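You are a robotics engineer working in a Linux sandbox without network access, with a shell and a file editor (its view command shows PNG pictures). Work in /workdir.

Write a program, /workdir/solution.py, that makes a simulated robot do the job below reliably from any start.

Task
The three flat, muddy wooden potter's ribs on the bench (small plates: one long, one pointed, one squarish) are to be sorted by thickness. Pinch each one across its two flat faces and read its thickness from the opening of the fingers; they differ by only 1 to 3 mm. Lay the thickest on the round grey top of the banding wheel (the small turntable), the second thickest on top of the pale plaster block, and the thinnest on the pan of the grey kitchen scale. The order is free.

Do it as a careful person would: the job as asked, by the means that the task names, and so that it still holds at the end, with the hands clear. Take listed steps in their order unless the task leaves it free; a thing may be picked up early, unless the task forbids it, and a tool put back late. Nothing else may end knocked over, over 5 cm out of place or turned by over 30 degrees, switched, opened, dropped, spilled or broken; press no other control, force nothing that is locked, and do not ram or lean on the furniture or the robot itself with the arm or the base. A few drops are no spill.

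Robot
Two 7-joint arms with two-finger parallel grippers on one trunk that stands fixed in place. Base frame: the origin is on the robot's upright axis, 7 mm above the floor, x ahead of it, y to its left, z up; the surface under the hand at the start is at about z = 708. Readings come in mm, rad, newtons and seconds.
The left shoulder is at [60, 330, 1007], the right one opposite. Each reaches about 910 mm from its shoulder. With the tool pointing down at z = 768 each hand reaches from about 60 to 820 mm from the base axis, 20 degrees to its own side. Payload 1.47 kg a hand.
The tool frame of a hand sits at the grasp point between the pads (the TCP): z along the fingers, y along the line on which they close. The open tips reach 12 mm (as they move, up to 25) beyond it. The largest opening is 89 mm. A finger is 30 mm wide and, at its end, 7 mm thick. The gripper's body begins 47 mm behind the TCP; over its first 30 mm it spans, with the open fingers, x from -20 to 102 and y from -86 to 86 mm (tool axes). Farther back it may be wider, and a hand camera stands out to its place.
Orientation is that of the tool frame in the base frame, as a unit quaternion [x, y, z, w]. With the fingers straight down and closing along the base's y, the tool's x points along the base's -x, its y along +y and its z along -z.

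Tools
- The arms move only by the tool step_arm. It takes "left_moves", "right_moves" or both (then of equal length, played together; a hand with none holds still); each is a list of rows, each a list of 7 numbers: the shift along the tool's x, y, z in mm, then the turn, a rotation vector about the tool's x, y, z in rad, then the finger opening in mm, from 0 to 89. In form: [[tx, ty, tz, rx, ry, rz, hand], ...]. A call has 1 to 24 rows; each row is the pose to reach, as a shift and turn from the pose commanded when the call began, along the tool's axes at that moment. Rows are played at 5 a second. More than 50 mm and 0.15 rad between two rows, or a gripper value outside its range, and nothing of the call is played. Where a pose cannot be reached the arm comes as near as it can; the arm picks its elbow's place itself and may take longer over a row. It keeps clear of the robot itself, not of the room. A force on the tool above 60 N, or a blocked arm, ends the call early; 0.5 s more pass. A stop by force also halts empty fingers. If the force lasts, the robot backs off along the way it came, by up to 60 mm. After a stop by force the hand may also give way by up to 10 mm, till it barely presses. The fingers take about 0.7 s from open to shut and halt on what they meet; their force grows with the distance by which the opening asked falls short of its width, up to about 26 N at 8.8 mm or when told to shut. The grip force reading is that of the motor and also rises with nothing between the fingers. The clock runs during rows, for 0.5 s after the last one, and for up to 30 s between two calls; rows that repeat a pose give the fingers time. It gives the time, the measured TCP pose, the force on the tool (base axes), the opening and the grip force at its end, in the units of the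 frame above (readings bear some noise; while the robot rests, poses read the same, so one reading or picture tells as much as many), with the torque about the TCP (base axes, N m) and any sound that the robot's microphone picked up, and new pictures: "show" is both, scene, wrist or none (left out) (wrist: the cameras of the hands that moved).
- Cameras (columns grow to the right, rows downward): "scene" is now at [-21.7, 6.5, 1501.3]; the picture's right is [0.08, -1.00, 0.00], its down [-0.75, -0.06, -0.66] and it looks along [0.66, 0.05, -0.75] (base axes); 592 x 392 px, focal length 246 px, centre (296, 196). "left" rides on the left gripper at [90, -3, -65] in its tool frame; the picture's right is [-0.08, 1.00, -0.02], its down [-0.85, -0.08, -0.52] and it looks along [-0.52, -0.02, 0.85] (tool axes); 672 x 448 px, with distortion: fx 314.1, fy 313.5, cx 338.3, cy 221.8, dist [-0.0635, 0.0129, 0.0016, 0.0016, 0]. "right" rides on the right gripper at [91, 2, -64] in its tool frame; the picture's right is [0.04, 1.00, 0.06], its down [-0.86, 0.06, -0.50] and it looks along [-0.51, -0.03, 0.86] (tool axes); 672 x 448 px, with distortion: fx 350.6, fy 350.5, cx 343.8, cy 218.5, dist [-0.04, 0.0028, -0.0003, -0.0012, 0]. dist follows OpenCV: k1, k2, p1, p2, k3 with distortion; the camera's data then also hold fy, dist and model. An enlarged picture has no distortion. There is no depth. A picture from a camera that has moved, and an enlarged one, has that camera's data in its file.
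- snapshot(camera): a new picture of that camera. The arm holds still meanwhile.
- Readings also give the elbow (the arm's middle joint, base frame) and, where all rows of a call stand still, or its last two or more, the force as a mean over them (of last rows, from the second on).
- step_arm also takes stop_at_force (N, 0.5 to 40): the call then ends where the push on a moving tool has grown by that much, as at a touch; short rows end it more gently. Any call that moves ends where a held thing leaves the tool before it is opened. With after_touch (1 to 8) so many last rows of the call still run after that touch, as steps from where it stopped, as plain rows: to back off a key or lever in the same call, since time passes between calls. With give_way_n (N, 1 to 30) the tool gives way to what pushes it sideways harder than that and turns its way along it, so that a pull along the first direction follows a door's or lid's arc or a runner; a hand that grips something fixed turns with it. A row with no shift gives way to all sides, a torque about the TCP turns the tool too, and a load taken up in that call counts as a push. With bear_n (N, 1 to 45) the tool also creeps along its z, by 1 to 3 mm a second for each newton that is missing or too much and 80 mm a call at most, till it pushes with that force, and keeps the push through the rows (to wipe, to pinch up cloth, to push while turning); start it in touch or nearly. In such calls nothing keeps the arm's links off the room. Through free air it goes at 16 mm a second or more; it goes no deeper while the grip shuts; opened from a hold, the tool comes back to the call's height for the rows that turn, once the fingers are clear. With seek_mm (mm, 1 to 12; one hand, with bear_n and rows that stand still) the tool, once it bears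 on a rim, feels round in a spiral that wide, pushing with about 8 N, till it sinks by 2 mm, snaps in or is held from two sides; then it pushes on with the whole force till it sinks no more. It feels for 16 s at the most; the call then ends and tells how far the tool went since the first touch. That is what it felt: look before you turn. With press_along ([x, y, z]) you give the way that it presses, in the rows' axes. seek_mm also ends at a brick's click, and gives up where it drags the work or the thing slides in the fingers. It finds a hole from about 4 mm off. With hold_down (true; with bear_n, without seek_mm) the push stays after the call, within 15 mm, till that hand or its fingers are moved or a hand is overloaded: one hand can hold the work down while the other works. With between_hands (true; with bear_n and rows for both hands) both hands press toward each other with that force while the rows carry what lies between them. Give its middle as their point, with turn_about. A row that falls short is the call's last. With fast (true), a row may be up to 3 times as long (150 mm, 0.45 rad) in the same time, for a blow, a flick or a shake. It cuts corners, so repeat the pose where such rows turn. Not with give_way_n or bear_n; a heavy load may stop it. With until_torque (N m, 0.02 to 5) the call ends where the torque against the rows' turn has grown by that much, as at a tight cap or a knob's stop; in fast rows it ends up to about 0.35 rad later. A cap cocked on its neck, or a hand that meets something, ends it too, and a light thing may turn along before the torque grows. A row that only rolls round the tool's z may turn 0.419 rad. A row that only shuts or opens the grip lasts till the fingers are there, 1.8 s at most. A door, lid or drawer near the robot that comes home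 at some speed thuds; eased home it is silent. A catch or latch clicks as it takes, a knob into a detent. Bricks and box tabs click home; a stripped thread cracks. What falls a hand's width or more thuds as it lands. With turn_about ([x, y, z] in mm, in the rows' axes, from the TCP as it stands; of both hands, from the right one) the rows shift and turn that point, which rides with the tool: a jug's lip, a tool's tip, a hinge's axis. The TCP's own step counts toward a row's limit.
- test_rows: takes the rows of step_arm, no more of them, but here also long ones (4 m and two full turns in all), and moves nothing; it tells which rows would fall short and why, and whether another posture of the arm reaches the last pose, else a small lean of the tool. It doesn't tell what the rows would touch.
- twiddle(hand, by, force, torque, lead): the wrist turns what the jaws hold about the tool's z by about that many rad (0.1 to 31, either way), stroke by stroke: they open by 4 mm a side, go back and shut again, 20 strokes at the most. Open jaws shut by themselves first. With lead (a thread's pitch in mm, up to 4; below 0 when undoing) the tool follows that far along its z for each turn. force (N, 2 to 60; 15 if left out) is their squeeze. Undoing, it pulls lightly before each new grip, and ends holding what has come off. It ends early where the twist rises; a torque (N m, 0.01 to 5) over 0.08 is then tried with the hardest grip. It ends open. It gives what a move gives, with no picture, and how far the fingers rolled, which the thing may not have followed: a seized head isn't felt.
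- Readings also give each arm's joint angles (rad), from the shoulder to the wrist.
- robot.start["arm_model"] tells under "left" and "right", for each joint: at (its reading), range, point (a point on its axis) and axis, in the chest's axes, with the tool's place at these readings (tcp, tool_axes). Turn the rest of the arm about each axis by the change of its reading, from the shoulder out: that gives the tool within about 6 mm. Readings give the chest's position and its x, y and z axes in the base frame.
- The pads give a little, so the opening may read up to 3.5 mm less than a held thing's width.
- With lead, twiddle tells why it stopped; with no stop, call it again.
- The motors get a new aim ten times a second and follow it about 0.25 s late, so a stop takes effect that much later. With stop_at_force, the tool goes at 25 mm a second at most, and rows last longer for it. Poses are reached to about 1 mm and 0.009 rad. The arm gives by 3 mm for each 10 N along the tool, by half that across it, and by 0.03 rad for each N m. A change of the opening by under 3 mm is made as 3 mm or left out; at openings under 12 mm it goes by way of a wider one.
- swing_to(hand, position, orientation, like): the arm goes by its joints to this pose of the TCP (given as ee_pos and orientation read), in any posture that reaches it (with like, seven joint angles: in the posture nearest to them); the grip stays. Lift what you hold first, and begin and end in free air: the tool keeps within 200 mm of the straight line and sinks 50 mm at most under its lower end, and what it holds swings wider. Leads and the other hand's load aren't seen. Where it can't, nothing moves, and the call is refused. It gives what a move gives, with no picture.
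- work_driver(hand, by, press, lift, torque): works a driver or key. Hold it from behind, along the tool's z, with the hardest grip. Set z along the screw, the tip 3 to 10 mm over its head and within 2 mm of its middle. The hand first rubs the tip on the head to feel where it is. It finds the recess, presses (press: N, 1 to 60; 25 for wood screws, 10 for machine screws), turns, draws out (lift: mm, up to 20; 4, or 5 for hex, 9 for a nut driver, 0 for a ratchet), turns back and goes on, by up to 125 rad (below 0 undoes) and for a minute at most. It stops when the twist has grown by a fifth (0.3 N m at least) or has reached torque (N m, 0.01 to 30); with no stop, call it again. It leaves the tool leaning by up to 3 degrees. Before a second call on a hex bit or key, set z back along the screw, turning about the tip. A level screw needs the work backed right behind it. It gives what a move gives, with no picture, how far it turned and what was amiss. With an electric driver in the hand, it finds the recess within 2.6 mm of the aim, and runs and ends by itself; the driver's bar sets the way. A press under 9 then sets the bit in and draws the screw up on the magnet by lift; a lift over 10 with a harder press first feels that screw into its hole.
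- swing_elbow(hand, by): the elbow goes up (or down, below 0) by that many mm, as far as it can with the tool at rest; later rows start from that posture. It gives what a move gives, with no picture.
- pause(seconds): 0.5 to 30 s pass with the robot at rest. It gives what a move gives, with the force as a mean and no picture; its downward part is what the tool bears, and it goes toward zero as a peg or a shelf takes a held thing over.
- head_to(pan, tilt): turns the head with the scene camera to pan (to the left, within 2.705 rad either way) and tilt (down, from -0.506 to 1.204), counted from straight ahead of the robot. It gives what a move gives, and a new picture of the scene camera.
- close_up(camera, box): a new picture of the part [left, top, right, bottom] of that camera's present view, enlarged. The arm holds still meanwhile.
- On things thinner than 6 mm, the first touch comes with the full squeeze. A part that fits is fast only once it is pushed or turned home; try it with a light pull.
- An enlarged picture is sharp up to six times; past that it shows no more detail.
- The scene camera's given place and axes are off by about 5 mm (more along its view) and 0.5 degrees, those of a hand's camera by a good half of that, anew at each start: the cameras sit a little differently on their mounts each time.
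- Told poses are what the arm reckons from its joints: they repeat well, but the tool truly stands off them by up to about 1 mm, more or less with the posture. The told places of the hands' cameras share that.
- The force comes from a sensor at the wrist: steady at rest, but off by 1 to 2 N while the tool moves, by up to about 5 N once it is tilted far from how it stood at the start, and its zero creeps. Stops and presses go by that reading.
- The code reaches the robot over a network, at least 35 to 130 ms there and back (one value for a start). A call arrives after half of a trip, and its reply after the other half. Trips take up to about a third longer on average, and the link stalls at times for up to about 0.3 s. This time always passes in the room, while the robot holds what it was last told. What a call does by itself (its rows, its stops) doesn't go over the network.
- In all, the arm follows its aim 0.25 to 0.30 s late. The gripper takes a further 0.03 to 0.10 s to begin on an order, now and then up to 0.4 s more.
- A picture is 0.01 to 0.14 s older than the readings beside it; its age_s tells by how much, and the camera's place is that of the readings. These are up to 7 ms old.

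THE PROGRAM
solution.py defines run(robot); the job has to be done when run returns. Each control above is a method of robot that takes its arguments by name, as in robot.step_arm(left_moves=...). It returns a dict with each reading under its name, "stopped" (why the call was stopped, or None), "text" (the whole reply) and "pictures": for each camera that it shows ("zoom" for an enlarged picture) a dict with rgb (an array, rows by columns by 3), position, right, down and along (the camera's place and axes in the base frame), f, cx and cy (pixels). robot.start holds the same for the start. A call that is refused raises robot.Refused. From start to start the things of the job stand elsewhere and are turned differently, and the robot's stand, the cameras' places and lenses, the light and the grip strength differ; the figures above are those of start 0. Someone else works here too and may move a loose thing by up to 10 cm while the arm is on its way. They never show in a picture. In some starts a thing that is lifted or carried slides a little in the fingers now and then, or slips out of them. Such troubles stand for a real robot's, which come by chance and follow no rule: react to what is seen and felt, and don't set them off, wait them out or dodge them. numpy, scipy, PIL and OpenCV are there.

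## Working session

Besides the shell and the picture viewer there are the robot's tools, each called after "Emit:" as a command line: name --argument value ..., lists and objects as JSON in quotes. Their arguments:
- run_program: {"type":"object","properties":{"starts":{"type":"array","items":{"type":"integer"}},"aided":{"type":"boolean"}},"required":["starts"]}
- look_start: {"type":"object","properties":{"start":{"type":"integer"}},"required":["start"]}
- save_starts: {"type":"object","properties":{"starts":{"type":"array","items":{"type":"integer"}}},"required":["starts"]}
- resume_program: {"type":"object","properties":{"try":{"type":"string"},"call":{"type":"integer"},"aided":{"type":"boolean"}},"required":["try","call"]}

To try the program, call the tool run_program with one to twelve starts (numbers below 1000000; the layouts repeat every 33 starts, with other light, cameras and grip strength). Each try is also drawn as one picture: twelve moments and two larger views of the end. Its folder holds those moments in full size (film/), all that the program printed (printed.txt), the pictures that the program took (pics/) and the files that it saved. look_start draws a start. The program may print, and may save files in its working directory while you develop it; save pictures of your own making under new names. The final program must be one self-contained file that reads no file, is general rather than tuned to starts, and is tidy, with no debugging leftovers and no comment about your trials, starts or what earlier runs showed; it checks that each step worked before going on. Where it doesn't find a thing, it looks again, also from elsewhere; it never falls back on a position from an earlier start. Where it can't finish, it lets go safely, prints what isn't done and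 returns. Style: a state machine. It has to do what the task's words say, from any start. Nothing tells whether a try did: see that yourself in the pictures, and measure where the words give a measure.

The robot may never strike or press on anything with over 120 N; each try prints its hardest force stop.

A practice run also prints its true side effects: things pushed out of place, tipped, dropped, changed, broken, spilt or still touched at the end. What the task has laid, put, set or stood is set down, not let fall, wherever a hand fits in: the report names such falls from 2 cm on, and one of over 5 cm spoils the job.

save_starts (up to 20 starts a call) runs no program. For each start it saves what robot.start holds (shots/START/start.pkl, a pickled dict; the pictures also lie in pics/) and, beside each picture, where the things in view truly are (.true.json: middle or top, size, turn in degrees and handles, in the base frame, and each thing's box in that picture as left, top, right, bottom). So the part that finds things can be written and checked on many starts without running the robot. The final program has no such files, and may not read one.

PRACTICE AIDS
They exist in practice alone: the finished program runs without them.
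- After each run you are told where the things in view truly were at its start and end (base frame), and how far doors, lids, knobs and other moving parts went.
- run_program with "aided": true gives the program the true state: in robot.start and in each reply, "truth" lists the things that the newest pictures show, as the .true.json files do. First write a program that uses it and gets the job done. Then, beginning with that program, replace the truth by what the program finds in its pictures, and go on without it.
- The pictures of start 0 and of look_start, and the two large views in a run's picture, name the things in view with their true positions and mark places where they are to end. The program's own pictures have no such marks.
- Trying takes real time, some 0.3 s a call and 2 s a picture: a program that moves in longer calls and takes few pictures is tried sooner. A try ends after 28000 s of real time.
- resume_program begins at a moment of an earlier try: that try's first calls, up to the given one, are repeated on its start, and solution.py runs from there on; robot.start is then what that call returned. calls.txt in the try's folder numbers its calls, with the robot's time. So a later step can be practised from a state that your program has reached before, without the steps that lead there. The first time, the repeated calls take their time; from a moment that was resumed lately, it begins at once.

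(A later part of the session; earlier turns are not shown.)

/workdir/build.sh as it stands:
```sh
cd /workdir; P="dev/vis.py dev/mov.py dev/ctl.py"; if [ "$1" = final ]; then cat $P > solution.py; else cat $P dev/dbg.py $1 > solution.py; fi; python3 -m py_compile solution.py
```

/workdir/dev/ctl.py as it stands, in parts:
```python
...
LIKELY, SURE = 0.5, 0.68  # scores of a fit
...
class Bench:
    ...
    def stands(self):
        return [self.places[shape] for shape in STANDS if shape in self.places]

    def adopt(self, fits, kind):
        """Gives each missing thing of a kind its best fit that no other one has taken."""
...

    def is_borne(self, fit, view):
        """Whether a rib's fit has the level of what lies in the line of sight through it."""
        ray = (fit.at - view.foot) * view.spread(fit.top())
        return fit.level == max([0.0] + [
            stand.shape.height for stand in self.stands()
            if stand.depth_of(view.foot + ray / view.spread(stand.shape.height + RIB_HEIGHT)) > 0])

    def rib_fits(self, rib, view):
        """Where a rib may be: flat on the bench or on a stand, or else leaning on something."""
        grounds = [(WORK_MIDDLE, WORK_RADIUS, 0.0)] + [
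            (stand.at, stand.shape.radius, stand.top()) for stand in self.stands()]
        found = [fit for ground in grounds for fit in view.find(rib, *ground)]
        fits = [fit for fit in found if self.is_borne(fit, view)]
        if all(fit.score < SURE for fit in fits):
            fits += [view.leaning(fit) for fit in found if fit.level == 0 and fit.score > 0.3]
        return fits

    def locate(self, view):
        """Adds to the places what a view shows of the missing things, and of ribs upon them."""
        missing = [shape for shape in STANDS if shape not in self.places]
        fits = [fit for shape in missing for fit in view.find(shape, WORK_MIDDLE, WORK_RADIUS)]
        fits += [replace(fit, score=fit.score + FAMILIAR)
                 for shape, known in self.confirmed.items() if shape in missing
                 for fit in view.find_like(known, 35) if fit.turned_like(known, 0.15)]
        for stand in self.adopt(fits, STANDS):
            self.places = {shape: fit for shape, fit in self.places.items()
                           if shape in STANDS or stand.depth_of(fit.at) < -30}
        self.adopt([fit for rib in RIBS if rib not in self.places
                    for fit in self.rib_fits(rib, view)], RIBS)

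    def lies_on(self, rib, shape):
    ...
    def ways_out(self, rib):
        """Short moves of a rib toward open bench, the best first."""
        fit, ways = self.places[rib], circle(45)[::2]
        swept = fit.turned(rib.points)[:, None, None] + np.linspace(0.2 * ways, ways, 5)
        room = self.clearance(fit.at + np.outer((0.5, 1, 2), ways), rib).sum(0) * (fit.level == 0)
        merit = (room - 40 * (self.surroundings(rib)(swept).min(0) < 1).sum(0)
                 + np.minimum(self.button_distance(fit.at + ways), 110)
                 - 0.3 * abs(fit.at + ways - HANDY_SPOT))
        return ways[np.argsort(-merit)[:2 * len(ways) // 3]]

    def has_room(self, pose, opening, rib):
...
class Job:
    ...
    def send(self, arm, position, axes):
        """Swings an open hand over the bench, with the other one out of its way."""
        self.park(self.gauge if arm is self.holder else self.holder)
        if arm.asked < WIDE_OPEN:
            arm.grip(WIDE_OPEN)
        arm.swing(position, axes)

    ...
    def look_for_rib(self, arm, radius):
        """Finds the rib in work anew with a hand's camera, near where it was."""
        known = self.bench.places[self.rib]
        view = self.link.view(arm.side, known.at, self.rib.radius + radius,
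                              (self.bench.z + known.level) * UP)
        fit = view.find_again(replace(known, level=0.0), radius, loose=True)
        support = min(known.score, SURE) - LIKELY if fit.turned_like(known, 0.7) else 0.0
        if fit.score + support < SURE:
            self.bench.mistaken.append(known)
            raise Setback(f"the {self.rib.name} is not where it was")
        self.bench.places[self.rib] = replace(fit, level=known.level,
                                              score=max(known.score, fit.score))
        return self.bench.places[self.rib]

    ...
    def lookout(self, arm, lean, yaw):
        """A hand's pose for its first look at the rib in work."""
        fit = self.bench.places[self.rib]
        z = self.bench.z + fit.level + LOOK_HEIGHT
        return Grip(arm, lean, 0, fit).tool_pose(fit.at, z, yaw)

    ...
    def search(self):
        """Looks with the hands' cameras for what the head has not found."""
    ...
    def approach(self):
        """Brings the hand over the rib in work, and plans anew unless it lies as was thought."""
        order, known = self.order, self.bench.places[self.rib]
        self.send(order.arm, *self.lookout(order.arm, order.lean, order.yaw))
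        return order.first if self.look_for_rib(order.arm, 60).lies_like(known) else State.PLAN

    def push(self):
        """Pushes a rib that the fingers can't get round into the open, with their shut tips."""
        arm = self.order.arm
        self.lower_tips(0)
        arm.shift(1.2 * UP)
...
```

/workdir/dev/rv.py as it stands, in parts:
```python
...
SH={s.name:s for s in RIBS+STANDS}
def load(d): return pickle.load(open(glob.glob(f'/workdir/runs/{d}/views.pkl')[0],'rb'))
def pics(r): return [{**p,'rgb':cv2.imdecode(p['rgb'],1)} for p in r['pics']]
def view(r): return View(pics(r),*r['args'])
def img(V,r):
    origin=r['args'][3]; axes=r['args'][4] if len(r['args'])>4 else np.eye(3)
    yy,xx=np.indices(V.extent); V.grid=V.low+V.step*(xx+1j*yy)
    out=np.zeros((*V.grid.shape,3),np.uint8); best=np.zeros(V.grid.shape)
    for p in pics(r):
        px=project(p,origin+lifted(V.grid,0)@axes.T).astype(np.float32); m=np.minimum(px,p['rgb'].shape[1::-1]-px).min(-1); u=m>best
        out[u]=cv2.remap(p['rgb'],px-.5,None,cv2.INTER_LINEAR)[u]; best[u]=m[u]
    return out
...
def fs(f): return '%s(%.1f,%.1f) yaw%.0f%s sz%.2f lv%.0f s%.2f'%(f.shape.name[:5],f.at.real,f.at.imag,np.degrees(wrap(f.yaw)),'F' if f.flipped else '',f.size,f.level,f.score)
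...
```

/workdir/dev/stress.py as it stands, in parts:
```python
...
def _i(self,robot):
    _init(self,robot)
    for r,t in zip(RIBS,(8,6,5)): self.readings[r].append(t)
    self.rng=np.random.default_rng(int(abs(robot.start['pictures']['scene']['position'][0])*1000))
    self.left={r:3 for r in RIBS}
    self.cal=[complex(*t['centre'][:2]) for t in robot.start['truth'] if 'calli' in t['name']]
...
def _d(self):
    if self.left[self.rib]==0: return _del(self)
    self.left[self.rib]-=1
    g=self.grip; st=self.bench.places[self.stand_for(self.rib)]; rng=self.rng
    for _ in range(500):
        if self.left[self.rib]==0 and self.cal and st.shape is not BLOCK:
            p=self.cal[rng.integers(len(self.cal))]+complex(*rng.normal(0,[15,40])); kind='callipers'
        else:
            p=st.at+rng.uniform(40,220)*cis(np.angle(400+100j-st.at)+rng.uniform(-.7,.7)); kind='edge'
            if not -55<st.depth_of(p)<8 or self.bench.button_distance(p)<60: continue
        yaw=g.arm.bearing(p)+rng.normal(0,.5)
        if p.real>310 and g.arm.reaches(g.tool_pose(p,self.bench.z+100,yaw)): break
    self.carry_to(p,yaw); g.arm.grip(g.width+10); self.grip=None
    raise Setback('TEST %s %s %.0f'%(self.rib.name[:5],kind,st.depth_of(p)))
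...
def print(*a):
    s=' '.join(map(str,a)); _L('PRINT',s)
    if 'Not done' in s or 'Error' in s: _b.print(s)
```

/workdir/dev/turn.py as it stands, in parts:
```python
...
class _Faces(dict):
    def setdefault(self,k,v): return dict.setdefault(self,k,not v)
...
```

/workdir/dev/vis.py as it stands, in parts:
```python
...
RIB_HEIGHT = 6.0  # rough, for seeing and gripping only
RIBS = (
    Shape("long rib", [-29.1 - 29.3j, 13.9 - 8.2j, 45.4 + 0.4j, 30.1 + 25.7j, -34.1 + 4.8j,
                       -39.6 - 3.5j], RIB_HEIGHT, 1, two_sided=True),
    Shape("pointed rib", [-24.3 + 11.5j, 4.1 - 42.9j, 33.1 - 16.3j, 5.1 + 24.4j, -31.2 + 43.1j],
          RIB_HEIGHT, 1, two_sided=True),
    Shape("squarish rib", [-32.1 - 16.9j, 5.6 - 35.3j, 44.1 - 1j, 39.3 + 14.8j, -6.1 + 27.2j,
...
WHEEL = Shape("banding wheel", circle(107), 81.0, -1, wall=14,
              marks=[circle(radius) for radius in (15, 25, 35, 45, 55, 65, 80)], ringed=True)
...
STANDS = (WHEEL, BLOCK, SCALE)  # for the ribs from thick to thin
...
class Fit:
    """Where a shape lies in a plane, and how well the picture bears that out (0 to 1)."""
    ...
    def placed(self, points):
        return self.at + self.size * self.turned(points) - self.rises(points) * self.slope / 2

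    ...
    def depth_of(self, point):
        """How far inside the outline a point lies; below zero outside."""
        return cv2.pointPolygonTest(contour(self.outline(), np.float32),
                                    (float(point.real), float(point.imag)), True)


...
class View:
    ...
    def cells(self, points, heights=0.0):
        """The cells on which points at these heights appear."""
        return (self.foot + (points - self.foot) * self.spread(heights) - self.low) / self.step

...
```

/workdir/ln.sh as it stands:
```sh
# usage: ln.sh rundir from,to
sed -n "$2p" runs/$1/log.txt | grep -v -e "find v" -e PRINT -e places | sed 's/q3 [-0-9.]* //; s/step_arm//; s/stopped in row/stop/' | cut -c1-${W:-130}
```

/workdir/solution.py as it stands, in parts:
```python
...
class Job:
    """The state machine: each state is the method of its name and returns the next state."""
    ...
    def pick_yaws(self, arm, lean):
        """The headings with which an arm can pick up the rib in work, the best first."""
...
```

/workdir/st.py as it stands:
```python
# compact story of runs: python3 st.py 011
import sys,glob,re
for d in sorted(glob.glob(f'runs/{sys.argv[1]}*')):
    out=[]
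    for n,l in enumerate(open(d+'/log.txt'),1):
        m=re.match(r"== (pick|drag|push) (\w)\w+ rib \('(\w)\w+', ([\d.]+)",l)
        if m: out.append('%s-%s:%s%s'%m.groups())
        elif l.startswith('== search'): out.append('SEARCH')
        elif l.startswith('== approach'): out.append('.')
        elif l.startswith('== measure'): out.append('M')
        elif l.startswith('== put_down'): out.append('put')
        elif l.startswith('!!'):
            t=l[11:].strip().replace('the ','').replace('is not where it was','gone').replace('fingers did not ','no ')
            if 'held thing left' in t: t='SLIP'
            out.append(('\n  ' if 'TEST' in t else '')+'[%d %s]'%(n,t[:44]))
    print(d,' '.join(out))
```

```bash
cd /workdir; sh build.sh; python3 st.py 023 | sed 's/ \.//g; s/no get down beside/down/g; s/no close on/close/g; s/ rib//g' | cut -c1-900
```

```text
runs/023_start10 pick-l:l0.1 pick-l:r0.0 put pick-l:l0.0 M put pick-l:l0.1 pick-l:l0.0 M put pick-p:r0.0 push-p:r0.0 push-p:r0.0 pick-p:r0.0 pick-p:r0.0 pick-s:r0.0 pick-s:r0.0 pick-s:r0.5 [696 down squarish] push-s:r0.0 pick-s:r0.0 pick-l:l0.1 SEARCH [897 long gone] [929 long gone] SEARCH pick-p:r0.0 [1040 squarish gone] SEARCH [1083 squarish gone] SEARCH pick-s:r0.0 [1144 close squarish] pick-s:r0.0 [1199 close squarish] pick-s:r0.0 [1251 close squarish] pick-l:l0.1 [1299 down long] drag-s:r0.0 pick-s:r0.0 pick-l:l0.1 [1472 down long] pick-l:l0.1 [1527 close long] push-l:r0.0 pick-l:l0.1
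runs/023_start18 pick-l:l0.3 [80 swing_to was refused: it found no way there;] [98 swing_to was refused: it found no way there;] [116 swing_to was refused: it found no way there;] [134 swing_to was refused: it found no way there;] [152 swing_to was refused: it found no way there;] [170 swing_to was refused: it found no way there;] SEARCH [197 long gone] pick-p:r0.0 SEARCH push-p:r0.0 pick-p:l0.0 M put [395 swing_to was refused: it found no way there;] [414 swing_to was refused: it found no way there;] [433 swing_to was refused: it found no way there;] [452 swing_to was refused: it found no way there;] [475 long gone] pick-p:r0.0 pick-p:l0.0 M put [635 swing_to was refused: it found no way there;] [654 swing_to was refused: it found no way there;] SEARCH [681 long gone] [702 swing_to was refused: it found no way there;] [721 swing_to was refused: it found no way there;] pick-s:r0.0 SEARCH
```

```bash
cd /workdir; W=150 sh ln.sh 023_start18 66,81; grep -m1 "PRINT.*refused" runs/023_start18/log.txt | cut -c1-400; python3 st.py 023_start18 | sed 's/ \.//g; s/no get down beside/down/g; s/no close on/close/g; s/ rib//g; s/swing_to was refused: it found no way there;/REF/g' | cut -c330-1200; echo; grep -l "refused" runs/0[012]*/log.txt | tr '\n' ' '
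```

```text
  #35 64.0 swing_to l [279.5, 570.9, 1021.8] op 42.4 F [0.1, 0.4, 0.0] g 0.0 q7 0.01  
  #36 65.1 head_to r [280.0, -569.9, 1021.8] op 88.8 F [0.1, -0.3, -0.4] g 0.2 q7 0.01  
== plan long rib ('left', 0.3) bench 711.4 cpu 12
== approach long rib ('right', 0.2) bench 711.4 cpu 12
!! SETBACK swing_to was refused: it found no way there; nothing moved
PRINT APPROACH: swing_to was refused: it found no way there; nothing moved
00 long gone] pick-p:r0.0 [890 long gone] [913 REF] [933 REF] SEARCH [961 long gone] [983 REF] [1003 REF] [1023 REF] [1043 REF] [1063 REF] [1083 REF] SEARCH [1111 long gone] push-p:r0.0 pick-p:r0.1 [1276 squarish gone] [1325 squarish gone] [1370 long gone] [1411 REF] [1455 long gone] SEARCH [1505 squarish gone] [1554 squarish gone] [1595 REF] [1639 long gone] [1684 long gone] SEARCH [1733 squarish gone] [1782 squarish gone] [1823 REF] [1867 long gone] [1912 long gone] [1957 long gone]

runs/023_start18/log.txt 
```

```bash
cd /workdir; for n in 197 1276 1370; do sed -n "$((n-6)),$((n-1))p" runs/023_start18/log.txt | grep -v -e PRINT -e "== plan" | sed 's/ F \[[^]]*\]//' | cut -c1-110; done; sed -n 70,77p runs/023_start18/log.txt | grep "long" | cut -c1-100; grep -n "TRUE long" runs/023_start18/log.txt | tail -1; grep "TRUE square" runs/023_start18/log.txt | tail -1; sed -n 1036,1039p runs/023_start10/log.txt | cut -c1-100;  sed -n 894,896p runs/023_start10/log.txt | cut -c1-100
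```

```text
== approach long rib ('left', 0.0) bench 711.4 cpu 51
  #80 129.6 swing_to l [221.1, -2.4, 855.5] op 88.8 g 0.0 q3 0.04 q7 -0.21  
    find v14 r60 long (217.5,41.4) yaw-142F sz1.08 lv0 s0.35 next 0.24 
    find v14 r60 long (252.0,-53.4) yaw-107 sz0.91 lv0 s0.39 next 0.32 
    again long (217.7,-0.0) yaw-162F sz1.09 lv0 s0.25 slope 0.59 d 4.6
== approach squarish rib ('left', 0.0) bench 711.4 cpu 319
  #527 914.4 swing_to l [706.1, 278.3, 855.2] op 88.4 g 0.0 q3 0.00 q7 -0.09  
    find v95 r60 squar(705.6,312.9) yaw58 sz1.07 lv0 s0.40 next 0.39 
    find v95 r60 squar(704.2,313.0) yaw-147F sz1.09 lv0 s0.44 next 0.41 
    again squar(702.6,304.6) yaw-166F sz0.95 lv0 s0.41 slope 0.00 d 29.3
== approach long rib ('left', 0.3) bench 711.4 cpu 355
  #557 978.9 swing_to l [743.4, 305.0, 858.9] op 88.4 g 0.2 q3 0.02 q7 -1.25  
    find v103 r60 long (703.6,295.1) yaw170 sz0.91 lv0 s0.31 next 0.23 
    find v103 r60 long (724.2,327.2) yaw-111 sz1.05 lv0 s0.37 next 0.34 
    again long (729.0,318.1) yaw-110 sz0.94 lv0 s0.34 slope 0.60 d 21.4
    find v6 r700 long (775.9,45.4) yaw-43F sz1.04 lv0 s0.49 next 0.48 
   places ['bandi(812.6,90.1) yaw6 sz1.00 lv0 s0.99', 'kitch(725.3,-272.5) yaw-9 sz1.03 lv0 s0.75', 
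60:     TRUE long w [664.0, 38.0, 729.0] 168.0 90
     TRUE square [582.0, -153.0, 714.0] 63.0 0
  #502 903.4 swing_to r [553.8, -13.5, 854.4] op 88.8 F [-0.5, 0.0, 0.0] g 0.1 q3 0.03 q7 0.85  
    find v88 r60 squar(546.7,-13.3) yaw4 sz0.99 lv0 s0.56 next 0.34 
    find v88 r60 squar(546.7,-13.3) yaw4 sz0.99 lv0 s0.56 next 0.44 
    again squar(546.7,-13.3) yaw4 sz0.99 lv0 s0.56 slope 0.00 d 7.1
    find v73 r60 long (579.6,-9.9) yaw-164 sz1.09 lv0 s0.51 next 0.34 
    find v73 r60 long (579.6,-9.9) yaw-164 sz1.09 lv0 s0.51 next 0.47 
    again long (586.5,-14.0) yaw-162 sz1.02 lv0 s0.51 slope 0.60 d 3.3
```

```bash
cd /workdir/dev; python3 - <<'E'
from rv import *
def crop(d,i,c,h=110,k=2):
    R=load(d); r=[x for x in R[:i] if len(x['pics'])==4][-1]; V=view(r); im=img(V,r)
    p=V.cells(np.array([c]))[0]; x,y=int(p.real),int(p.imag)
    for q in r['finds']:
        if 'rib' in q[0] and q[2]>600: print(d,[fs(Fit(SH[q[0]],*f)) for f in q[5] if abs(f[0]-c)<30][:1])
    return cv2.resize(im[y-h:y+h,x-h:x+h].transpose(1,0,2)[::-1,::-1],(330,330),interpolation=cv2.INTER_CUBIC)
R=load('023_start10')
top=np.hstack([crop('023_start18',200,690+40j),crop('023_start18',200,582-153j),crop('023_start18',200,705+290j)])
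bot=np.hstack([cv2.resize(pics(R[i])[0]['rgb'],(495,330),interpolation=cv2.INTER_AREA) for i in (73,88)])
cv2.imwrite('/workdir/a.png',np.vstack([top,bot])[...,::-1])
E
```

```text
023_start18 []
023_start18 []
023_start18 []
023_start18 []
023_start18 []
023_start18 ['squar(581.7,-159.1) yaw63 sz1.02 lv0 s0.79']
023_start18 ['long (687.3,311.7) yaw-56F sz0.99 lv0 s0.46']
023_start18 ['point(691.0,307.7) yaw-32 sz0.92 lv0 s0.45']
023_start18 ['squar(703.3,303.2) yaw124F sz0.93 lv0 s0.51']
```

View /workdir/a.png

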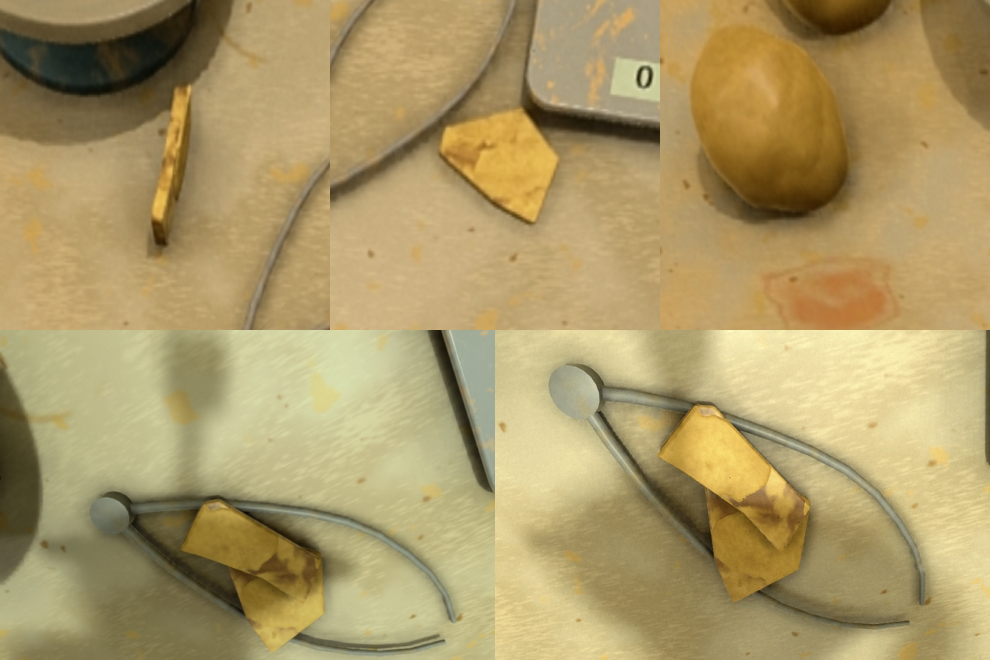

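```bash
cd /workdir; sed -n 1215,1271p runs/023_start18/log.txt | grep -e "^==" -e "find.*squar" -e "swing_to" | sed 's/ F \[.*//; s/ bench.*//' | grep -v "== plan" | cut -c1-90 | tail -24
```

```text
  #501 873.1 swing_to r [391.9, -291.7, 857.3] op 88.8
== pick pointed rib ('right', 0.1)
== deliver pointed rib ('right', 0.1)
== inspect pointed rib ('right', 0.1)
  #522 902.8 swing_to r [384.8, -355.9, 915.1] op 88.4
    find v93 r700 squar(419.8,-363.7) yaw36 sz1.06 lv0 s0.47 next 0.44 
    find v93 r59 squar(423.8,-365.5) yaw-166F sz1.01 lv34 s0.49 next 0.44 
== inspect long rib ('right', 0.1)
  #524 907.5 swing_to r [279.5, -570.2, 1021.5] op 88.4
  #525 910.4 swing_to l [775.1, 105.4, 962.5] op 88.4
    find v94 r700 squar(705.9,275.5) yaw11 sz1.08 lv0 s0.56 next 0.56 
    find v94 r107 squar(766.8,141.9) yaw-105 sz1.03 lv81 s0.30 next 0.28 
== approach squarish rib ('left', 0.0)
```

```bash
cd /workdir; python3 - <<'E'
import re
st=''
for n,l in enumerate(open('runs/023_start18/log.txt'),1):
    if l.startswith('=='): st=' '.join(l.split()[1:3])
    if 'places' in l and (780<n<880 or 1195<n<1330):
        m=re.search(r"squar\([^']*",l); print(n,st,m and m.group(0))
    if 780<n<880 and 'find' in l and 'squar' in l and 'inspect' in st: print('   ',l.strip()[:70])
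E
```

```text
789 survey squarish squar(581.7,-159.1) yaw63 sz1.02 lv0 s0.79
793 search squarish squar(581.7,-159.1) yaw63 sz1.02 lv0 s0.79
819 survey long squar(581.7,-159.1) yaw63 sz1.02 lv0 s0.79
    find v60 r700 squar(501.7,-124.9) yaw173 sz0.94 lv0 s0.43 next 0.40
    find v60 r142 squar(682.7,-406.5) yaw-23F sz1.03 lv18 s0.34 next 0.33
828 inspect squarish None
    find v61 r700 squar(421.1,-254.3) yaw22 sz0.92 lv0 s0.49 next 0.39
    find v61 r59 squar(406.3,-371.0) yaw123 sz1.01 lv34 s0.39 next 0.39
836 inspect pointed None
1204 inspect squarish None
1212 inspect pointed None
1260 inspect pointed None
1269 inspect long squar(705.9,275.5) yaw11 sz1.08 lv0 s0.56
1297 survey squarish squar(581.7,-159.1) yaw63 sz1.02 lv0 s0.79
1305 inspect squarish None
1314 inspect long squar(807.7,274.9) yaw147F sz0.91 lv0 s0.58
```

```bash
cd /workdir; python3 - <<'E'
s=open('dev/ctl.py').read()
old='''        for stand in self.adopt(fits, STANDS):
            self.places = {shape: fit for shape, fit in self.places.items()
                           if shape in STANDS or stand.depth_of(fit.at) < -30}
        self.adopt([fit for rib in RIBS if rib not in self.places
                    for fit in self.rib_fits(rib, view)], RIBS)
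'''
new='''        nearby = [self.places.pop(rib) for stand in self.adopt(fits, STANDS) for rib in RIBS
                  if rib in self.places and stand.depth_of(self.places[rib].at) > -30]
        fits = [fit for rib in RIBS if rib not in self.places for fit in self.rib_fits(rib, view)]
        # A rib beside a stand may be out of this view: only a sure fit displaces the known one.
        fits += [replace(fit, score=min(fit.score, SURE)) for fit in nearby if fit.level == 0]
        self.adopt(fits, RIBS)
'''
if old in s: open('dev/ctl.py','w').write(s.replace(old,new))
import re
last=None; seen=[]
for l in open('runs/023_start18/log.txt'):
    if 'places' in l:
        m=re.search(r"long \([^']*",l); last=m and m.group(0)
    if l.startswith('== approach'): o=l.split('(')[1].split(')')[0]
    if l.startswith('!!') and 'refused' in l and (last[:9],o) not in seen: seen.append((last[:9],o)); print(last,o)
E
grep -c nearby dev/ctl.py
```

```text
long (241.2,363.3) yaw65F sz0.93 lv0 s0.51 'right', 0.2
long (240.7,363.1) yaw65F sz0.94 lv0 s0.50 'right', 0.2
long (242.0,364.2) yaw66F sz0.91 lv0 s0.50 'right', 0.2
long (251.4,-381.9) yaw-69 sz0.93 lv0 s0.59 'left', 0.2
long (252.4,-383.0) yaw-69 sz0.92 lv0 s0.59 'left', 0.2
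2
```

```bash
cd /workdir; sh build.sh final; cat > dev/t13.py <<'E'
import pickle,types,sys,glob,json
sys.path.insert(0,'/workdir')
from solution import *
J=Job(types.SimpleNamespace(start=pickle.load(open('/workdir/shots/3/start.pkl','rb'))))
a=J.holder
print('limits',np.round(a.limits,2).tolist())
for z in (705,725):
  for r in range(150,290,20):
    J.bench.z=z; J.rib=RIBS[0]; out=''
    for lean in (0,.2,.35):
      n=0
      for yaw in np.arange(0,np.pi,np.pi/6):
        J.bench.places={J.rib:Fit(J.rib,a.shoulder+r,yaw)}; J.bench.clearance=lambda p,r=None:np.full(np.shape(p),50.)
        n+=len(J.pick_yaws(a,lean))>0
      out+=' %d'%n
    print('z%d r%d:%s'%(z,r,out),end=' |')
  print()
import re
d=[]
for f in glob.glob('/workdir/runs/0[012]*/log.txt'):
    for m in re.finditer(r'TRUE (?:long|poin|squa).. \[([-\d.]+), ([-\d.]+)',open(f).read()):
        p=complex(float(m[1]),float(m[2])); d.append((round(abs(p-a.shoulder)),p.real,p.imag,f.split('/')[3]))
best={}
for x in sorted(d): best.setdefault(x[3],x)
print(list(best.values())[:5], 'min x',min(x[1] for x in d))
E
python3 dev/t13.py
```

```text
limits [[-3.05, -2.02, -3.05, -0.05, -3.05, -1.66, -3.05], [3.05, 2.06, 3.05, 3.16, 3.05, 3.11, 3.05]]
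z705 r150: 0 0 0 |z705 r170: 0 0 2 |z705 r190: 0 1 3 |z705 r210: 0 4 4 |z705 r230: 0 5 4 |z705 r250: 6 5 4 |z705 r270: 6 5 4 |
z725 r150: 0 0 0 |z725 r170: 0 0 2 |z725 r190: 0 1 3 |z725 r210: 0 4 4 |z725 r230: 0 5 4 |z725 r250: 6 5 4 |z725 r270: 6 5 4 |
[(281, 328.0, 246.0, '009_start3'), (281, 328.0, 246.0, '021_start102'), (282, 328.0, 243.0, '014_start3'), (282, 329.0, 245.0, '008_start3'), (282, 329.0, 245.0, '015_start3')] min x 251.0
```

```bash
cd /workdir; python3 - <<'E'
s=open('dev/ctl.py').read()
old='''        self.send(order.arm, *self.lookout(order.arm, order.lean, order.yaw))
        return order.first'''
new='''        try:
            self.send(order.arm, *self.lookout(order.arm, order.lean, order.yaw))
        except Setback:
            self.balks[self.rib] += 1
            self.bench.mistaken.append(known)
            raise
        return order.first'''
if old in s: open('dev/ctl.py','w').write(s.replace(old,new))
E
awk 'length>100' dev/{vis,mov,ctl}.py; sh build.sh dev/stress.py
```

```text
(no output)
```

Emit:
run_program --starts '[18,3]' --aided true

```text
start 18: the program ran to its end; ended at 1675 s after 1051 calls; force stops 0; side effects: callipers was pushed out of place; picture: runs/024_start18/film.png
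truly, at the start (base frame, mm): long wooden rib middle [460.0, 189.0, 715.0], turned -137.0 degrees; banding wheel top [804.0, 94.0, 792.0], turned -77.0 degrees; pointed wooden rib middle [388.0, 39.0, 714.0], turned -148.0 degrees; plaster block middle [431.0, -358.0, 728.0], turned 99.0 degrees; square wooden rib middle [386.0, -97.0, 714.0], turned 11.0 degrees; kitchen scale pan top [719.0, -267.0, 729.0], turned -99.0 degrees; kitchen scale tare button middle [608.0, -306.0, 730.0], slid to -0.0 (shut 0.0, open 2.0); calliper leg middle [603.0, -85.0, 719.0], turned to 0.0 degrees (shut 0.0, open 70.0); lid callipers middle [642.0, -65.0, 714.0], turned -40.0 degrees; banding wheel top middle [804.0, 94.0, 784.0], turned to -0.0 degrees (shut 0.0, open 360.0); kitchen scale middle [701.0, -264.0, 720.0], turned -99.0 degrees; red glaze brush middle [673.0, -428.0, 718.0], turned -14.0 degrees; middle-sized clay ball middle [703.0, 316.0, 742.0]; black slip brush middle [659.0, -491.0, 718.0], turned 2.0 degrees; banding wheel middle [804.0, 94.0, 736.0], turned -77.0 degrees
truly, at the end (base frame, mm): long wooden rib middle [795.0, 100.0, 796.0], turned 141.0 degrees; banding wheel top [804.0, 94.0, 792.0], turned -77.0 degrees; pointed wooden rib middle [426.0, -357.0, 748.0], turned -91.0 degrees; plaster block middle [432.0, -358.0, 728.0], turned 98.0 degrees; square wooden rib middle [725.0, -269.0, 732.0], turned 29.0 degrees; kitchen scale pan top [719.0, -268.0, 729.0], turned -98.0 degrees
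truly, parts that move: kitchen scale tare button slides from 0 (shut) to 2 (open) mm: -0 at the start, -0 to -0 on the way, -0 at the end; calliper leg turns from 0 (shut) to 70 (open) degrees: 0 at the start, 0 to 0.5 on the way, 0 at the end; banding wheel top turns from 0 (shut) to 360 (open) degrees: -0 at the start, -0.2 to -0 on the way, -0.2 at the end; top bench drawer slides from 0 (shut) to 360 (open) mm: 0 at the start, 0 to 0 on the way, 0 at the end; middle bench drawer slides from 0 (shut) to 360 (open) mm: 0 at the start, 0 to 0 on the way, 0 at the end; left cupboard door turns from 0 (shut) to 100 (open) degrees: 0 at the start, 0 to 0 on the way, 0 at the end

start 3: the program ran to its end; ended at 1655 s after 760 calls; force stops 0; side effects: pointed rib tipped; paddle rib was dropped, not set down; picture: runs/024_start3/film.png
truly, at the start (base frame, mm): long wooden rib middle [413.0, 395.0, 710.0], turned -120.0 degrees; banding wheel top [709.0, 190.0, 787.0], turned -91.0 degrees; pointed wooden rib middle [329.0, 245.0, 709.0], turned 97.0 degrees; plaster block middle [630.0, -215.0, 723.0], turned -59.0 degrees; square wooden rib middle [300.0, 94.0, 709.0], turned 12.0 degrees; kitchen scale pan top [653.0, -15.0, 724.0], turned -67.0 degrees; middle-sized clay ball middle [580.0, 411.0, 737.0]; kitchen scale tare button middle [579.0, -106.0, 726.0], slid to -0.0 (shut 0.0, open 2.0); calliper leg middle [489.0, 261.0, 715.0], turned to 0.0 degrees (shut 0.0, open 70.0); lid callipers middle [521.0, 231.0, 709.0], turned -111.0 degrees; kitchen scale middle [637.0, -22.0, 715.0], turned -67.0 degrees; small clay ball middle [700.0, 396.0, 734.0]; muddy round sponge middle [516.0, 634.0, 718.0]; banding wheel top middle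 [709.0, 190.0, 779.0], turned to -0.0 degrees (shut 0.0, open 360.0); small clay lump middle [635.0, 600.0, 720.0]; dry clay scrap middle [631.0, 625.0, 712.0], turned -112.0 degrees
truly, at the end (base frame, mm): long wooden rib middle [604.0, 142.0, 710.0], turned 134.0 degrees; banding wheel top [709.0, 190.0, 787.0], turned -89.0 degrees; pointed wooden rib middle [655.0, -113.0, 709.0], turned -40.0 degrees; plaster block middle [637.0, -219.0, 723.0], turned -68.0 degrees; square wooden rib middle [660.0, -15.0, 727.0], turned 47.0 degrees; kitchen scale pan top [653.0, -14.0, 724.0], turned -67.0 degrees; kitchen scale tare button middle [579.0, -105.0, 726.0], slid to -0.0 (shut 0.0, open 2.0); red glaze brush middle [664.0, -329.0, 713.0], turned -5.0 degrees; black slip brush middle [660.0, -393.0, 713.0], turned 11.0 degrees; kitchen scale middle [637.0, -21.0, 715.0], turned -67.0 degrees; blue jar lid middle [898.0, -275.0, 805.0], turned -80.0 degrees; blue glaze jar middle [898.0, -275.0, 758.0], turned -80.0 degrees; green slip bowl middle [730.0, -540.0, 735.0], turned -85.0 degrees; wet clay dab middle [478.0, 701.0, 719.0]; muddy round sponge middle [516.0, 634.0, 718.0]; measuring jug middle [991.0, -76.0, 779.0], turned -77.0 degrees
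truly, parts that move: kitchen scale tare button slides from 0 (shut) to 2 (open) mm: -0 at the start, -0 to -0 on the way, -0 at the end; calliper leg turns from 0 (shut) to 70 (open) degrees: 0 at the start, 0 to 0.1 on the way, 0.1 at the end; banding wheel top turns from 0 (shut) to 360 (open) degrees: -0 at the start, -0 to 2.5 on the way, 2.5 at the end; top bench drawer slides from 0 (shut) to 360 (open) mm: 0 at the start, 0 to 0 on the way, 0 at the end; left cupboard door turns from 0 (shut) to 100 (open) degrees: 0 at the start, 0 to 0 on the way, 0 at the end; middle bench drawer slides from 0 (shut) to 360 (open) mm: 0 at the start, 0 to 0 on the way, 0 at the end
Not done: the long rib is not on its place.
Not done: the pointed rib is not on its place.
```

```bash
cd /workdir; sh build.sh; python3 st.py 024 | sed 's/ \.//g; s/no get down beside/down/g; s/no close on/close/g; s/ rib//g; s/ squarish//g; s/ pointed//g; s/ long//g; s/pick-//g; s/0\.0//g' | tr '\n' ' ' | cut -c1-2600
```

```text
runs/024_start18 l:l0.3 push-l:r0.3 p:r push-p:r p:r p:l M put s:r push-s:r push-s:r s:r [528 down] s:r [568 down] l:l0.3 l:l0.2 [683 close] p:r p:l M put p:r s:r push-s:r s:r push-l:r l:l0.2 [1165 down] s:r [1234 close] s:r [1289 close] l:l0.3 [1354 down] l:l0.2 push-s:r push-s:r push-s:r s:r [1621 down] l:l0.2 s:r [1723 down] s:r [1778 down] push-s:r s:r [1882 down] s:r [1927 down] s:r [1982 down] push-s:r s:r [2100 close] s:r [2150 down] s:r [2205 close] push-s:r s:r runs/024_start3 l:l [101 gone] [140 gone] [180 gone] p:r push-p:r [303 gone] SEARCH s:r [407 gone] SEARCH push-s:l drag-p:r0.5 push-p:r [566 gone] SEARCH s:r [617 down] [651 gone] SEARCH s:r [749 gone] SEARCH push-s:l [839 gone] SEARCH push-l:l0.7 push-p:r SEARCH push-s:l SEARCH push-s:l SEARCH push-s:l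 SEARCH push-s:l SEARCH [1286 gone] SEARCH [1323 gone] SEARCH [1383 gone] SEARCH [1440 gone] SEARCH [1492 gone] SEARCH [1536 gone] SEARCH [1580 gone] SEARCH drag-s:r0.3 SEARCH drag-s:l SEARCH [1780 gone] SEARCH s:l SEARCH s:r0.2 SEARCH [2025 what is left to do is out of sight or out of] SEARCH [2082 what is left to do is out of sight or out of] SEARCH 
```

```bash
cd /workdir; grep -n "TRUE long" runs/024_start3/log.txt | tail -4 | cut -c1-70; grep -n "TRUE poin" runs/024_start3/log.txt | tail -2| cut -c1-70; sed -n 70,100p runs/024_start3/log.txt | grep -e "find.*long" -e again -e "== appr" | cut -c1-85 | tail -7; cd dev; python3 - <<'E'
from rv import *
R=load('024_start3')
def crop(i,c,h=100):
    r=[x for x in R[:i] if len(x['pics'])==4][-1]; V=view(r); im=img(V,r)
    p=V.cells(np.array([c]))[0]; x,y=int(p.real),int(p.imag)
    print([fs(Fit(SH[q[0]],*f)) for q in r['finds'] if 'rib' in q[0] and q[2]>600 for f in q[5] if abs(f[0]-c)<30][:1])
    return cv2.resize(im[y-h:y+h,x-h:x+h].transpose(1,0,2)[::-1,::-1],(280,280),interpolation=cv2.INTER_CUBIC)
k=[i for i,r in enumerate(R) if r['finds'] and r['finds'][0][2]==60][2]
cv2.imwrite('/workdir/a.png',np.hstack([crop(k,610+150j),cv2.resize(pics(R[k])[0]['rgb'],(420,280),interpolation=cv2.INTER_AREA),crop(999,604+142j),crop(999,655-113j)])[...,::-1])
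E
```

```text
1678:     TRUE long w [621.0, 132.0, 710.0] 131.0 0
1737:     TRUE long w [598.0, 149.0, 710.0] 133.0 0
1835:     TRUE long w [603.0, 143.0, 710.0] 134.0 0
1838:     TRUE long w [604.0, 142.0, 710.0] 134.0 0
937:     TRUE pointe [655.0, -113.0, 710.0] -40.0 180
940:     TRUE pointe [655.0, -113.0, 709.0] -40.0 180
    again long (611.0,101.5) yaw167 sz1.06 lv0 s0.71 slope 0.00 d 0.0
    find v7 r25 long (611.0,101.5) yaw167 sz1.06 lv0 s0.71 next 0.47 
    again long (611.0,101.5) yaw167 sz1.06 lv0 s0.71 slope 0.00 d 0.0
== approach long rib ('left', 0.3) bench 706.8 cpu 14
    find v8 r60 long (609.3,98.8) yaw158 sz1.08 lv0 s0.35 next 0.26 
    find v8 r60 long (601.9,100.8) yaw-18 sz0.91 lv0 s0.43 next 0.38 
    again long (606.4,103.0) yaw165 sz0.99 lv0 s0.49 slope 0.00 d 4.9
[]
['long (605.1,136.2) yaw135 sz1.05 lv0 s0.77']
[]
```

View /workdir/a.png

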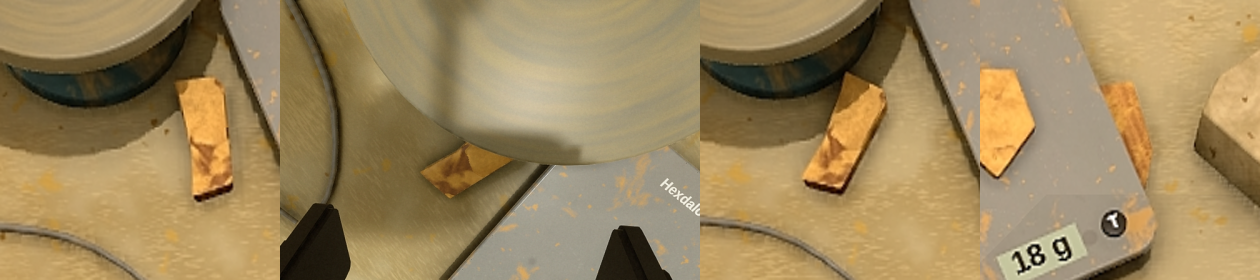

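```bash
cd /workdir; python3 - <<'E'
s=open('dev/ctl.py').read()
if 'share_in_sight' not in s:
    a=s.index("    def is_borne(self"); b=s.index("    def rib_fits(self")
    s=s[:a]+'''    def level_in_sight(self, point, level, view):
        """The level of what a camera sees where it looks toward a point of a rib."""
        eye = view.origin[2] + view.eye_height - self.z - RIB_HEIGHT
        ray = (point - view.foot) / (eye - level)
        return max([0.0] + [stand.top() for stand in self.stands()
                            if stand.depth_of(view.foot + ray * (eye - stand.top())) > 0])

    def share_in_sight(self, fit, view):
        """The share of a rib's outline that no stand hides."""
        return np.mean([self.level_in_sight(point, fit.level, view) <= fit.level
                        for point in fit.placed(fit.shape.points)])

'''+s[b:]
    s=s.replace("if self.is_borne(fit, view)]","if self.level_in_sight(fit.at, fit.level, view) == fit.level]")
    s=s.replace("        if fit.score + support < SURE:","        if fit.score / max(self.bench.share_in_sight(known, view), 0.65) + support < SURE:")
    open('dev/ctl.py','w').write(s)
t=open('dev/stress.py').read()
t=t.replace("self.left={r:3 for r in RIBS}","self.left=dict(zip(RIBS,(2,0,1)))").replace("if self.left[self.rib]==0 and self.cal and","if False and")
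open('dev/stress2.py','w').write(t)
E
awk 'length>100' dev/{vis,mov,ctl}.py; sh build.sh dev/stress2.py
```

```text
(no output)
```

Emit:
run_program --starts '[3]' --aided true

```text
start 3: the program ran to its end; ended at 351 s after 207 calls; force stops 0; side effects: paddle rib was dropped, not set down; picture: runs/025_start3/film.png
truly, at the start (base frame, mm): long wooden rib middle [413.0, 395.0, 710.0], turned -120.0 degrees; banding wheel top [709.0, 190.0, 787.0], turned -91.0 degrees; pointed wooden rib middle [329.0, 245.0, 709.0], turned 97.0 degrees; plaster block middle [630.0, -215.0, 723.0], turned -59.0 degrees; square wooden rib middle [300.0, 94.0, 709.0], turned 12.0 degrees; kitchen scale pan top [653.0, -15.0, 724.0], turned -67.0 degrees; middle-sized clay ball middle [580.0, 411.0, 737.0]; kitchen scale tare button middle [579.0, -106.0, 726.0], slid to -0.0 (shut 0.0, open 2.0); calliper leg middle [489.0, 261.0, 715.0], turned to 0.0 degrees (shut 0.0, open 70.0); lid callipers middle [521.0, 231.0, 709.0], turned -111.0 degrees; kitchen scale middle [637.0, -22.0, 715.0], turned -67.0 degrees; small clay ball middle [700.0, 396.0, 734.0]; muddy round sponge middle [516.0, 634.0, 718.0]; banding wheel top middle [709.0, 190.0, 779.0], turned to -0.0 degrees (shut 0.0, open 360.0); small clay lump middle [635.0, 600.0, 720.0]; dry clay scrap middle [631.0, 625.0, 712.0], turned -112.0 degrees
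truly, at the end (base frame, mm): long wooden rib middle [662.0, 96.0, 710.0], turned 161.0 degrees; banding wheel top [709.0, 190.0, 787.0], turned -91.0 degrees; pointed wooden rib middle [635.0, -214.0, 743.0], turned 111.0 degrees; plaster block middle [630.0, -215.0, 723.0], turned -59.0 degrees; square wooden rib middle [648.0, -16.0, 727.0], turned -131.0 degrees; kitchen scale pan top [653.0, -15.0, 724.0], turned -67.0 degrees; banding wheel top middle [709.0, 190.0, 779.0], turned to -0.0 degrees (shut 0.0, open 360.0); banding wheel middle [709.0, 190.0, 731.0], turned -91.0 degrees; lid callipers middle [521.0, 231.0, 709.0], turned -111.0 degrees; small clay ball middle [700.0, 396.0, 734.0]; calliper leg middle [489.0, 261.0, 715.0], turned to 0.0 degrees (shut 0.0, open 70.0); middle-sized clay ball middle [580.0, 411.0, 737.0]; kitchen scale middle [637.0, -22.0, 715.0], turned -67.0 degrees; big clay ball middle [838.0, 422.0, 744.0]; water bottle middle [1035.0, 108.0, 819.0], turned -165.0 degrees; brown tool pot middle [1020.0, 288.0, 764.0], turned -85.0 degrees
truly, parts that move: kitchen scale tare button slides from 0 (shut) to 2 (open) mm: -0 at the start, -0 to -0 on the way, -0 at the end; calliper leg turns from 0 (shut) to 70 (open) degrees: 0 at the start, 0 to 0 on the way, 0 at the end; banding wheel top turns from 0 (shut) to 360 (open) degrees: -0 at the start, -0 to -0 on the way, -0 at the end; top bench drawer slides from 0 (shut) to 360 (open) mm: 0 at the start, 0 to 0 on the way, 0 at the end; left cupboard door turns from 0 (shut) to 100 (open) degrees: 0 at the start, 0 to 0 on the way, 0 at the end; middle bench drawer slides from 0 (shut) to 360 (open) mm: 0 at the start, 0 to 0 on the way, 0 at the end
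Not done: the long rib is not on its place.
```

```bash
cd /workdir; sh build.sh; python3 st.py 025 | sed 's/ \.//g; s/ rib//g; s/pick-//g' | tr '\n' ' ' | cut -c1-300; echo; grep -n "TRUE long" runs/025_start3/log.txt | tail -3 | cut -c1-60; grep -h -B4 "SETBACK.*held thing" runs/01[79]_start*/log.txt runs/02[012]_start*/log.txt | grep -c SETBACK; python3 - <<'E'
import glob,re
n=0; near=[]
for f in glob.glob('/workdir/runs/01[79]_*/log.txt')+glob.glob('/workdir/runs/02[012]_*/log.txt'):
    t=open(f).read(); m=re.search(r'bandi\(([-\d.]+),([-\d.]+)',t); w=complex(float(m[1]),float(m[2])); n+=1
    d=[abs(complex(float(a),float(b))-w) for a,b,z in re.findall(r'TRUE (?:long|poin|squa).. \[([-\d.]+), ([-\d.]+), ([\d.]+)',t) if float(z)<735]
    if min(d)<190: near.append((round(min(d)),f.split('/')[3]))
print(n,sorted(near))
E
```

```text
runs/025_start3 l:l0.0 push-l:l0.3 push-l:r0.3 p:r0.0 s:r0.0 [254 squarish gone] s:r0.0 s:r0.0 [425 what is left to do is out of sight or out of] [455 what is left to do is out of sight or out of] 

62:     TRUE long w [593.0, 108.0, 710.0] 140.0 0
105:     TRUE long w [622.0, 92.0, 710.0] 140.0 0
151:     TRUE long w [662.0, 96.0, 710.0] 161.0 0
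91
41 []
```

```bash
cd /workdir; python3 - <<'E'
s=open('dev/ctl.py').read()
old='''        return ways[np.argsort(-merit)[:2 * len(ways) // 3]]
'''
new='''        ways, wheel = ways[np.argsort(-merit)[:2 * len(ways) // 3]], self.places.get(WHEEL)
        if wheel is None or fit.level == WHEEL.height:
            return ways
        berth = min(abs(fit.at - wheel.at) + 10, WHEEL.radius + 90)  # no hand fits under its rim
        return ways[abs(fit.at + ways - wheel.at) > berth]
'''
if old in s: open('dev/ctl.py','w').write(s.replace(old,new))
E
awk 'length>100' dev/{vis,mov,ctl}.py; sh build.sh dev/stress2.py
```

```text
(no output)
```

Emit:
run_program --starts '[3]' --aided true

```text
start 3: the program ran to its end; ended at 534 s after 315 calls; force stops 0; side effects: none; picture: runs/026_start3/film.png
truly, at the start (base frame, mm): long wooden rib middle [413.0, 395.0, 710.0], turned -120.0 degrees; banding wheel top [709.0, 190.0, 787.0], turned -91.0 degrees; pointed wooden rib middle [329.0, 245.0, 709.0], turned 97.0 degrees; plaster block middle [630.0, -215.0, 723.0], turned -59.0 degrees; square wooden rib middle [300.0, 94.0, 709.0], turned 12.0 degrees; kitchen scale pan top [653.0, -15.0, 724.0], turned -67.0 degrees; middle-sized clay ball middle [580.0, 411.0, 737.0]; kitchen scale tare button middle [579.0, -106.0, 726.0], slid to -0.0 (shut 0.0, open 2.0); calliper leg middle [489.0, 261.0, 715.0], turned to 0.0 degrees (shut 0.0, open 70.0); lid callipers middle [521.0, 231.0, 709.0], turned -111.0 degrees; kitchen scale middle [637.0, -22.0, 715.0], turned -67.0 degrees; small clay ball middle [700.0, 396.0, 734.0]; muddy round sponge middle [516.0, 634.0, 718.0]; banding wheel top middle [709.0, 190.0, 779.0], turned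 to -0.0 degrees (shut 0.0, open 360.0); small clay lump middle [635.0, 600.0, 720.0]; dry clay scrap middle [631.0, 625.0, 712.0], turned -112.0 degrees
truly, at the end (base frame, mm): long wooden rib middle [715.0, 188.0, 791.0], turned -34.0 degrees; banding wheel top [709.0, 190.0, 787.0], turned -91.0 degrees; pointed wooden rib middle [634.0, -214.0, 743.0], turned 110.0 degrees; plaster block middle [630.0, -214.0, 723.0], turned -59.0 degrees; square wooden rib middle [647.0, -16.0, 727.0], turned -130.0 degrees; kitchen scale pan top [653.0, -15.0, 724.0], turned -67.0 degrees; wet clay dab middle [478.0, 701.0, 719.0]; muddy round sponge middle [516.0, 634.0, 718.0]; middle-sized clay ball middle [580.0, 411.0, 737.0]
truly, parts that move: kitchen scale tare button slides from 0 (shut) to 2 (open) mm: -0 at the start, -0 to -0 on the way, -0 at the end; calliper leg turns from 0 (shut) to 70 (open) degrees: 0 at the start, 0 to 0 on the way, 0 at the end; banding wheel top turns from 0 (shut) to 360 (open) degrees: -0 at the start, -0 to 0.2 on the way, 0.2 at the end; top bench drawer slides from 0 (shut) to 360 (open) mm: 0 at the start, 0 to 0 on the way, 0 at the end; left cupboard door turns from 0 (shut) to 100 (open) degrees: 0 at the start, 0 to 0 on the way, 0 at the end; middle bench drawer slides from 0 (shut) to 360 (open) mm: 0 at the start, 0 to 0 on the way, 0 at the end
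```

```bash
cd /workdir; sh build.sh final; wc -l solution.py; python3 - <<'E'
import ast,re,collections
s=open('solution.py').read(); t=ast.parse(s); c=collections.Counter(re.findall(r'\w+',s))
names=set()
for n in ast.walk(t):
    if isinstance(n,(ast.FunctionDef,ast.ClassDef)): names.add(n.name)
    if isinstance(n,ast.Name) and isinstance(n.ctx,ast.Store): names.add(n.id)
    if isinstance(n,ast.Attribute) and isinstance(n.ctx,ast.Store): names.add(n.attr)
    if isinstance(n,ast.alias): names.add(n.asname or n.name)
print('used once:',[n for n in names if c[n]<2 and c[n.upper()]==0])
for f in ast.walk(t):
    if isinstance(f,ast.FunctionDef):
        st={n.id for n in ast.walk(f) if isinstance(n,ast.Name) and isinstance(n.ctx,ast.Store)}|{a.arg for a in f.args.args}
        ld={n.id for n in ast.walk(f) if isinstance(n,ast.Name) and isinstance(n.ctx,ast.Load)}
        if st-ld-{'_'}: print(f.name,st-ld-{'_'})
E
grep -n -i -E "truth|pickle|open\(|debug|TODO|start [0-9]" solution.py
```

```text
1438 solution.py
used once: []
hide {'field'}
park {'self'}
withdraw {'self'}
```

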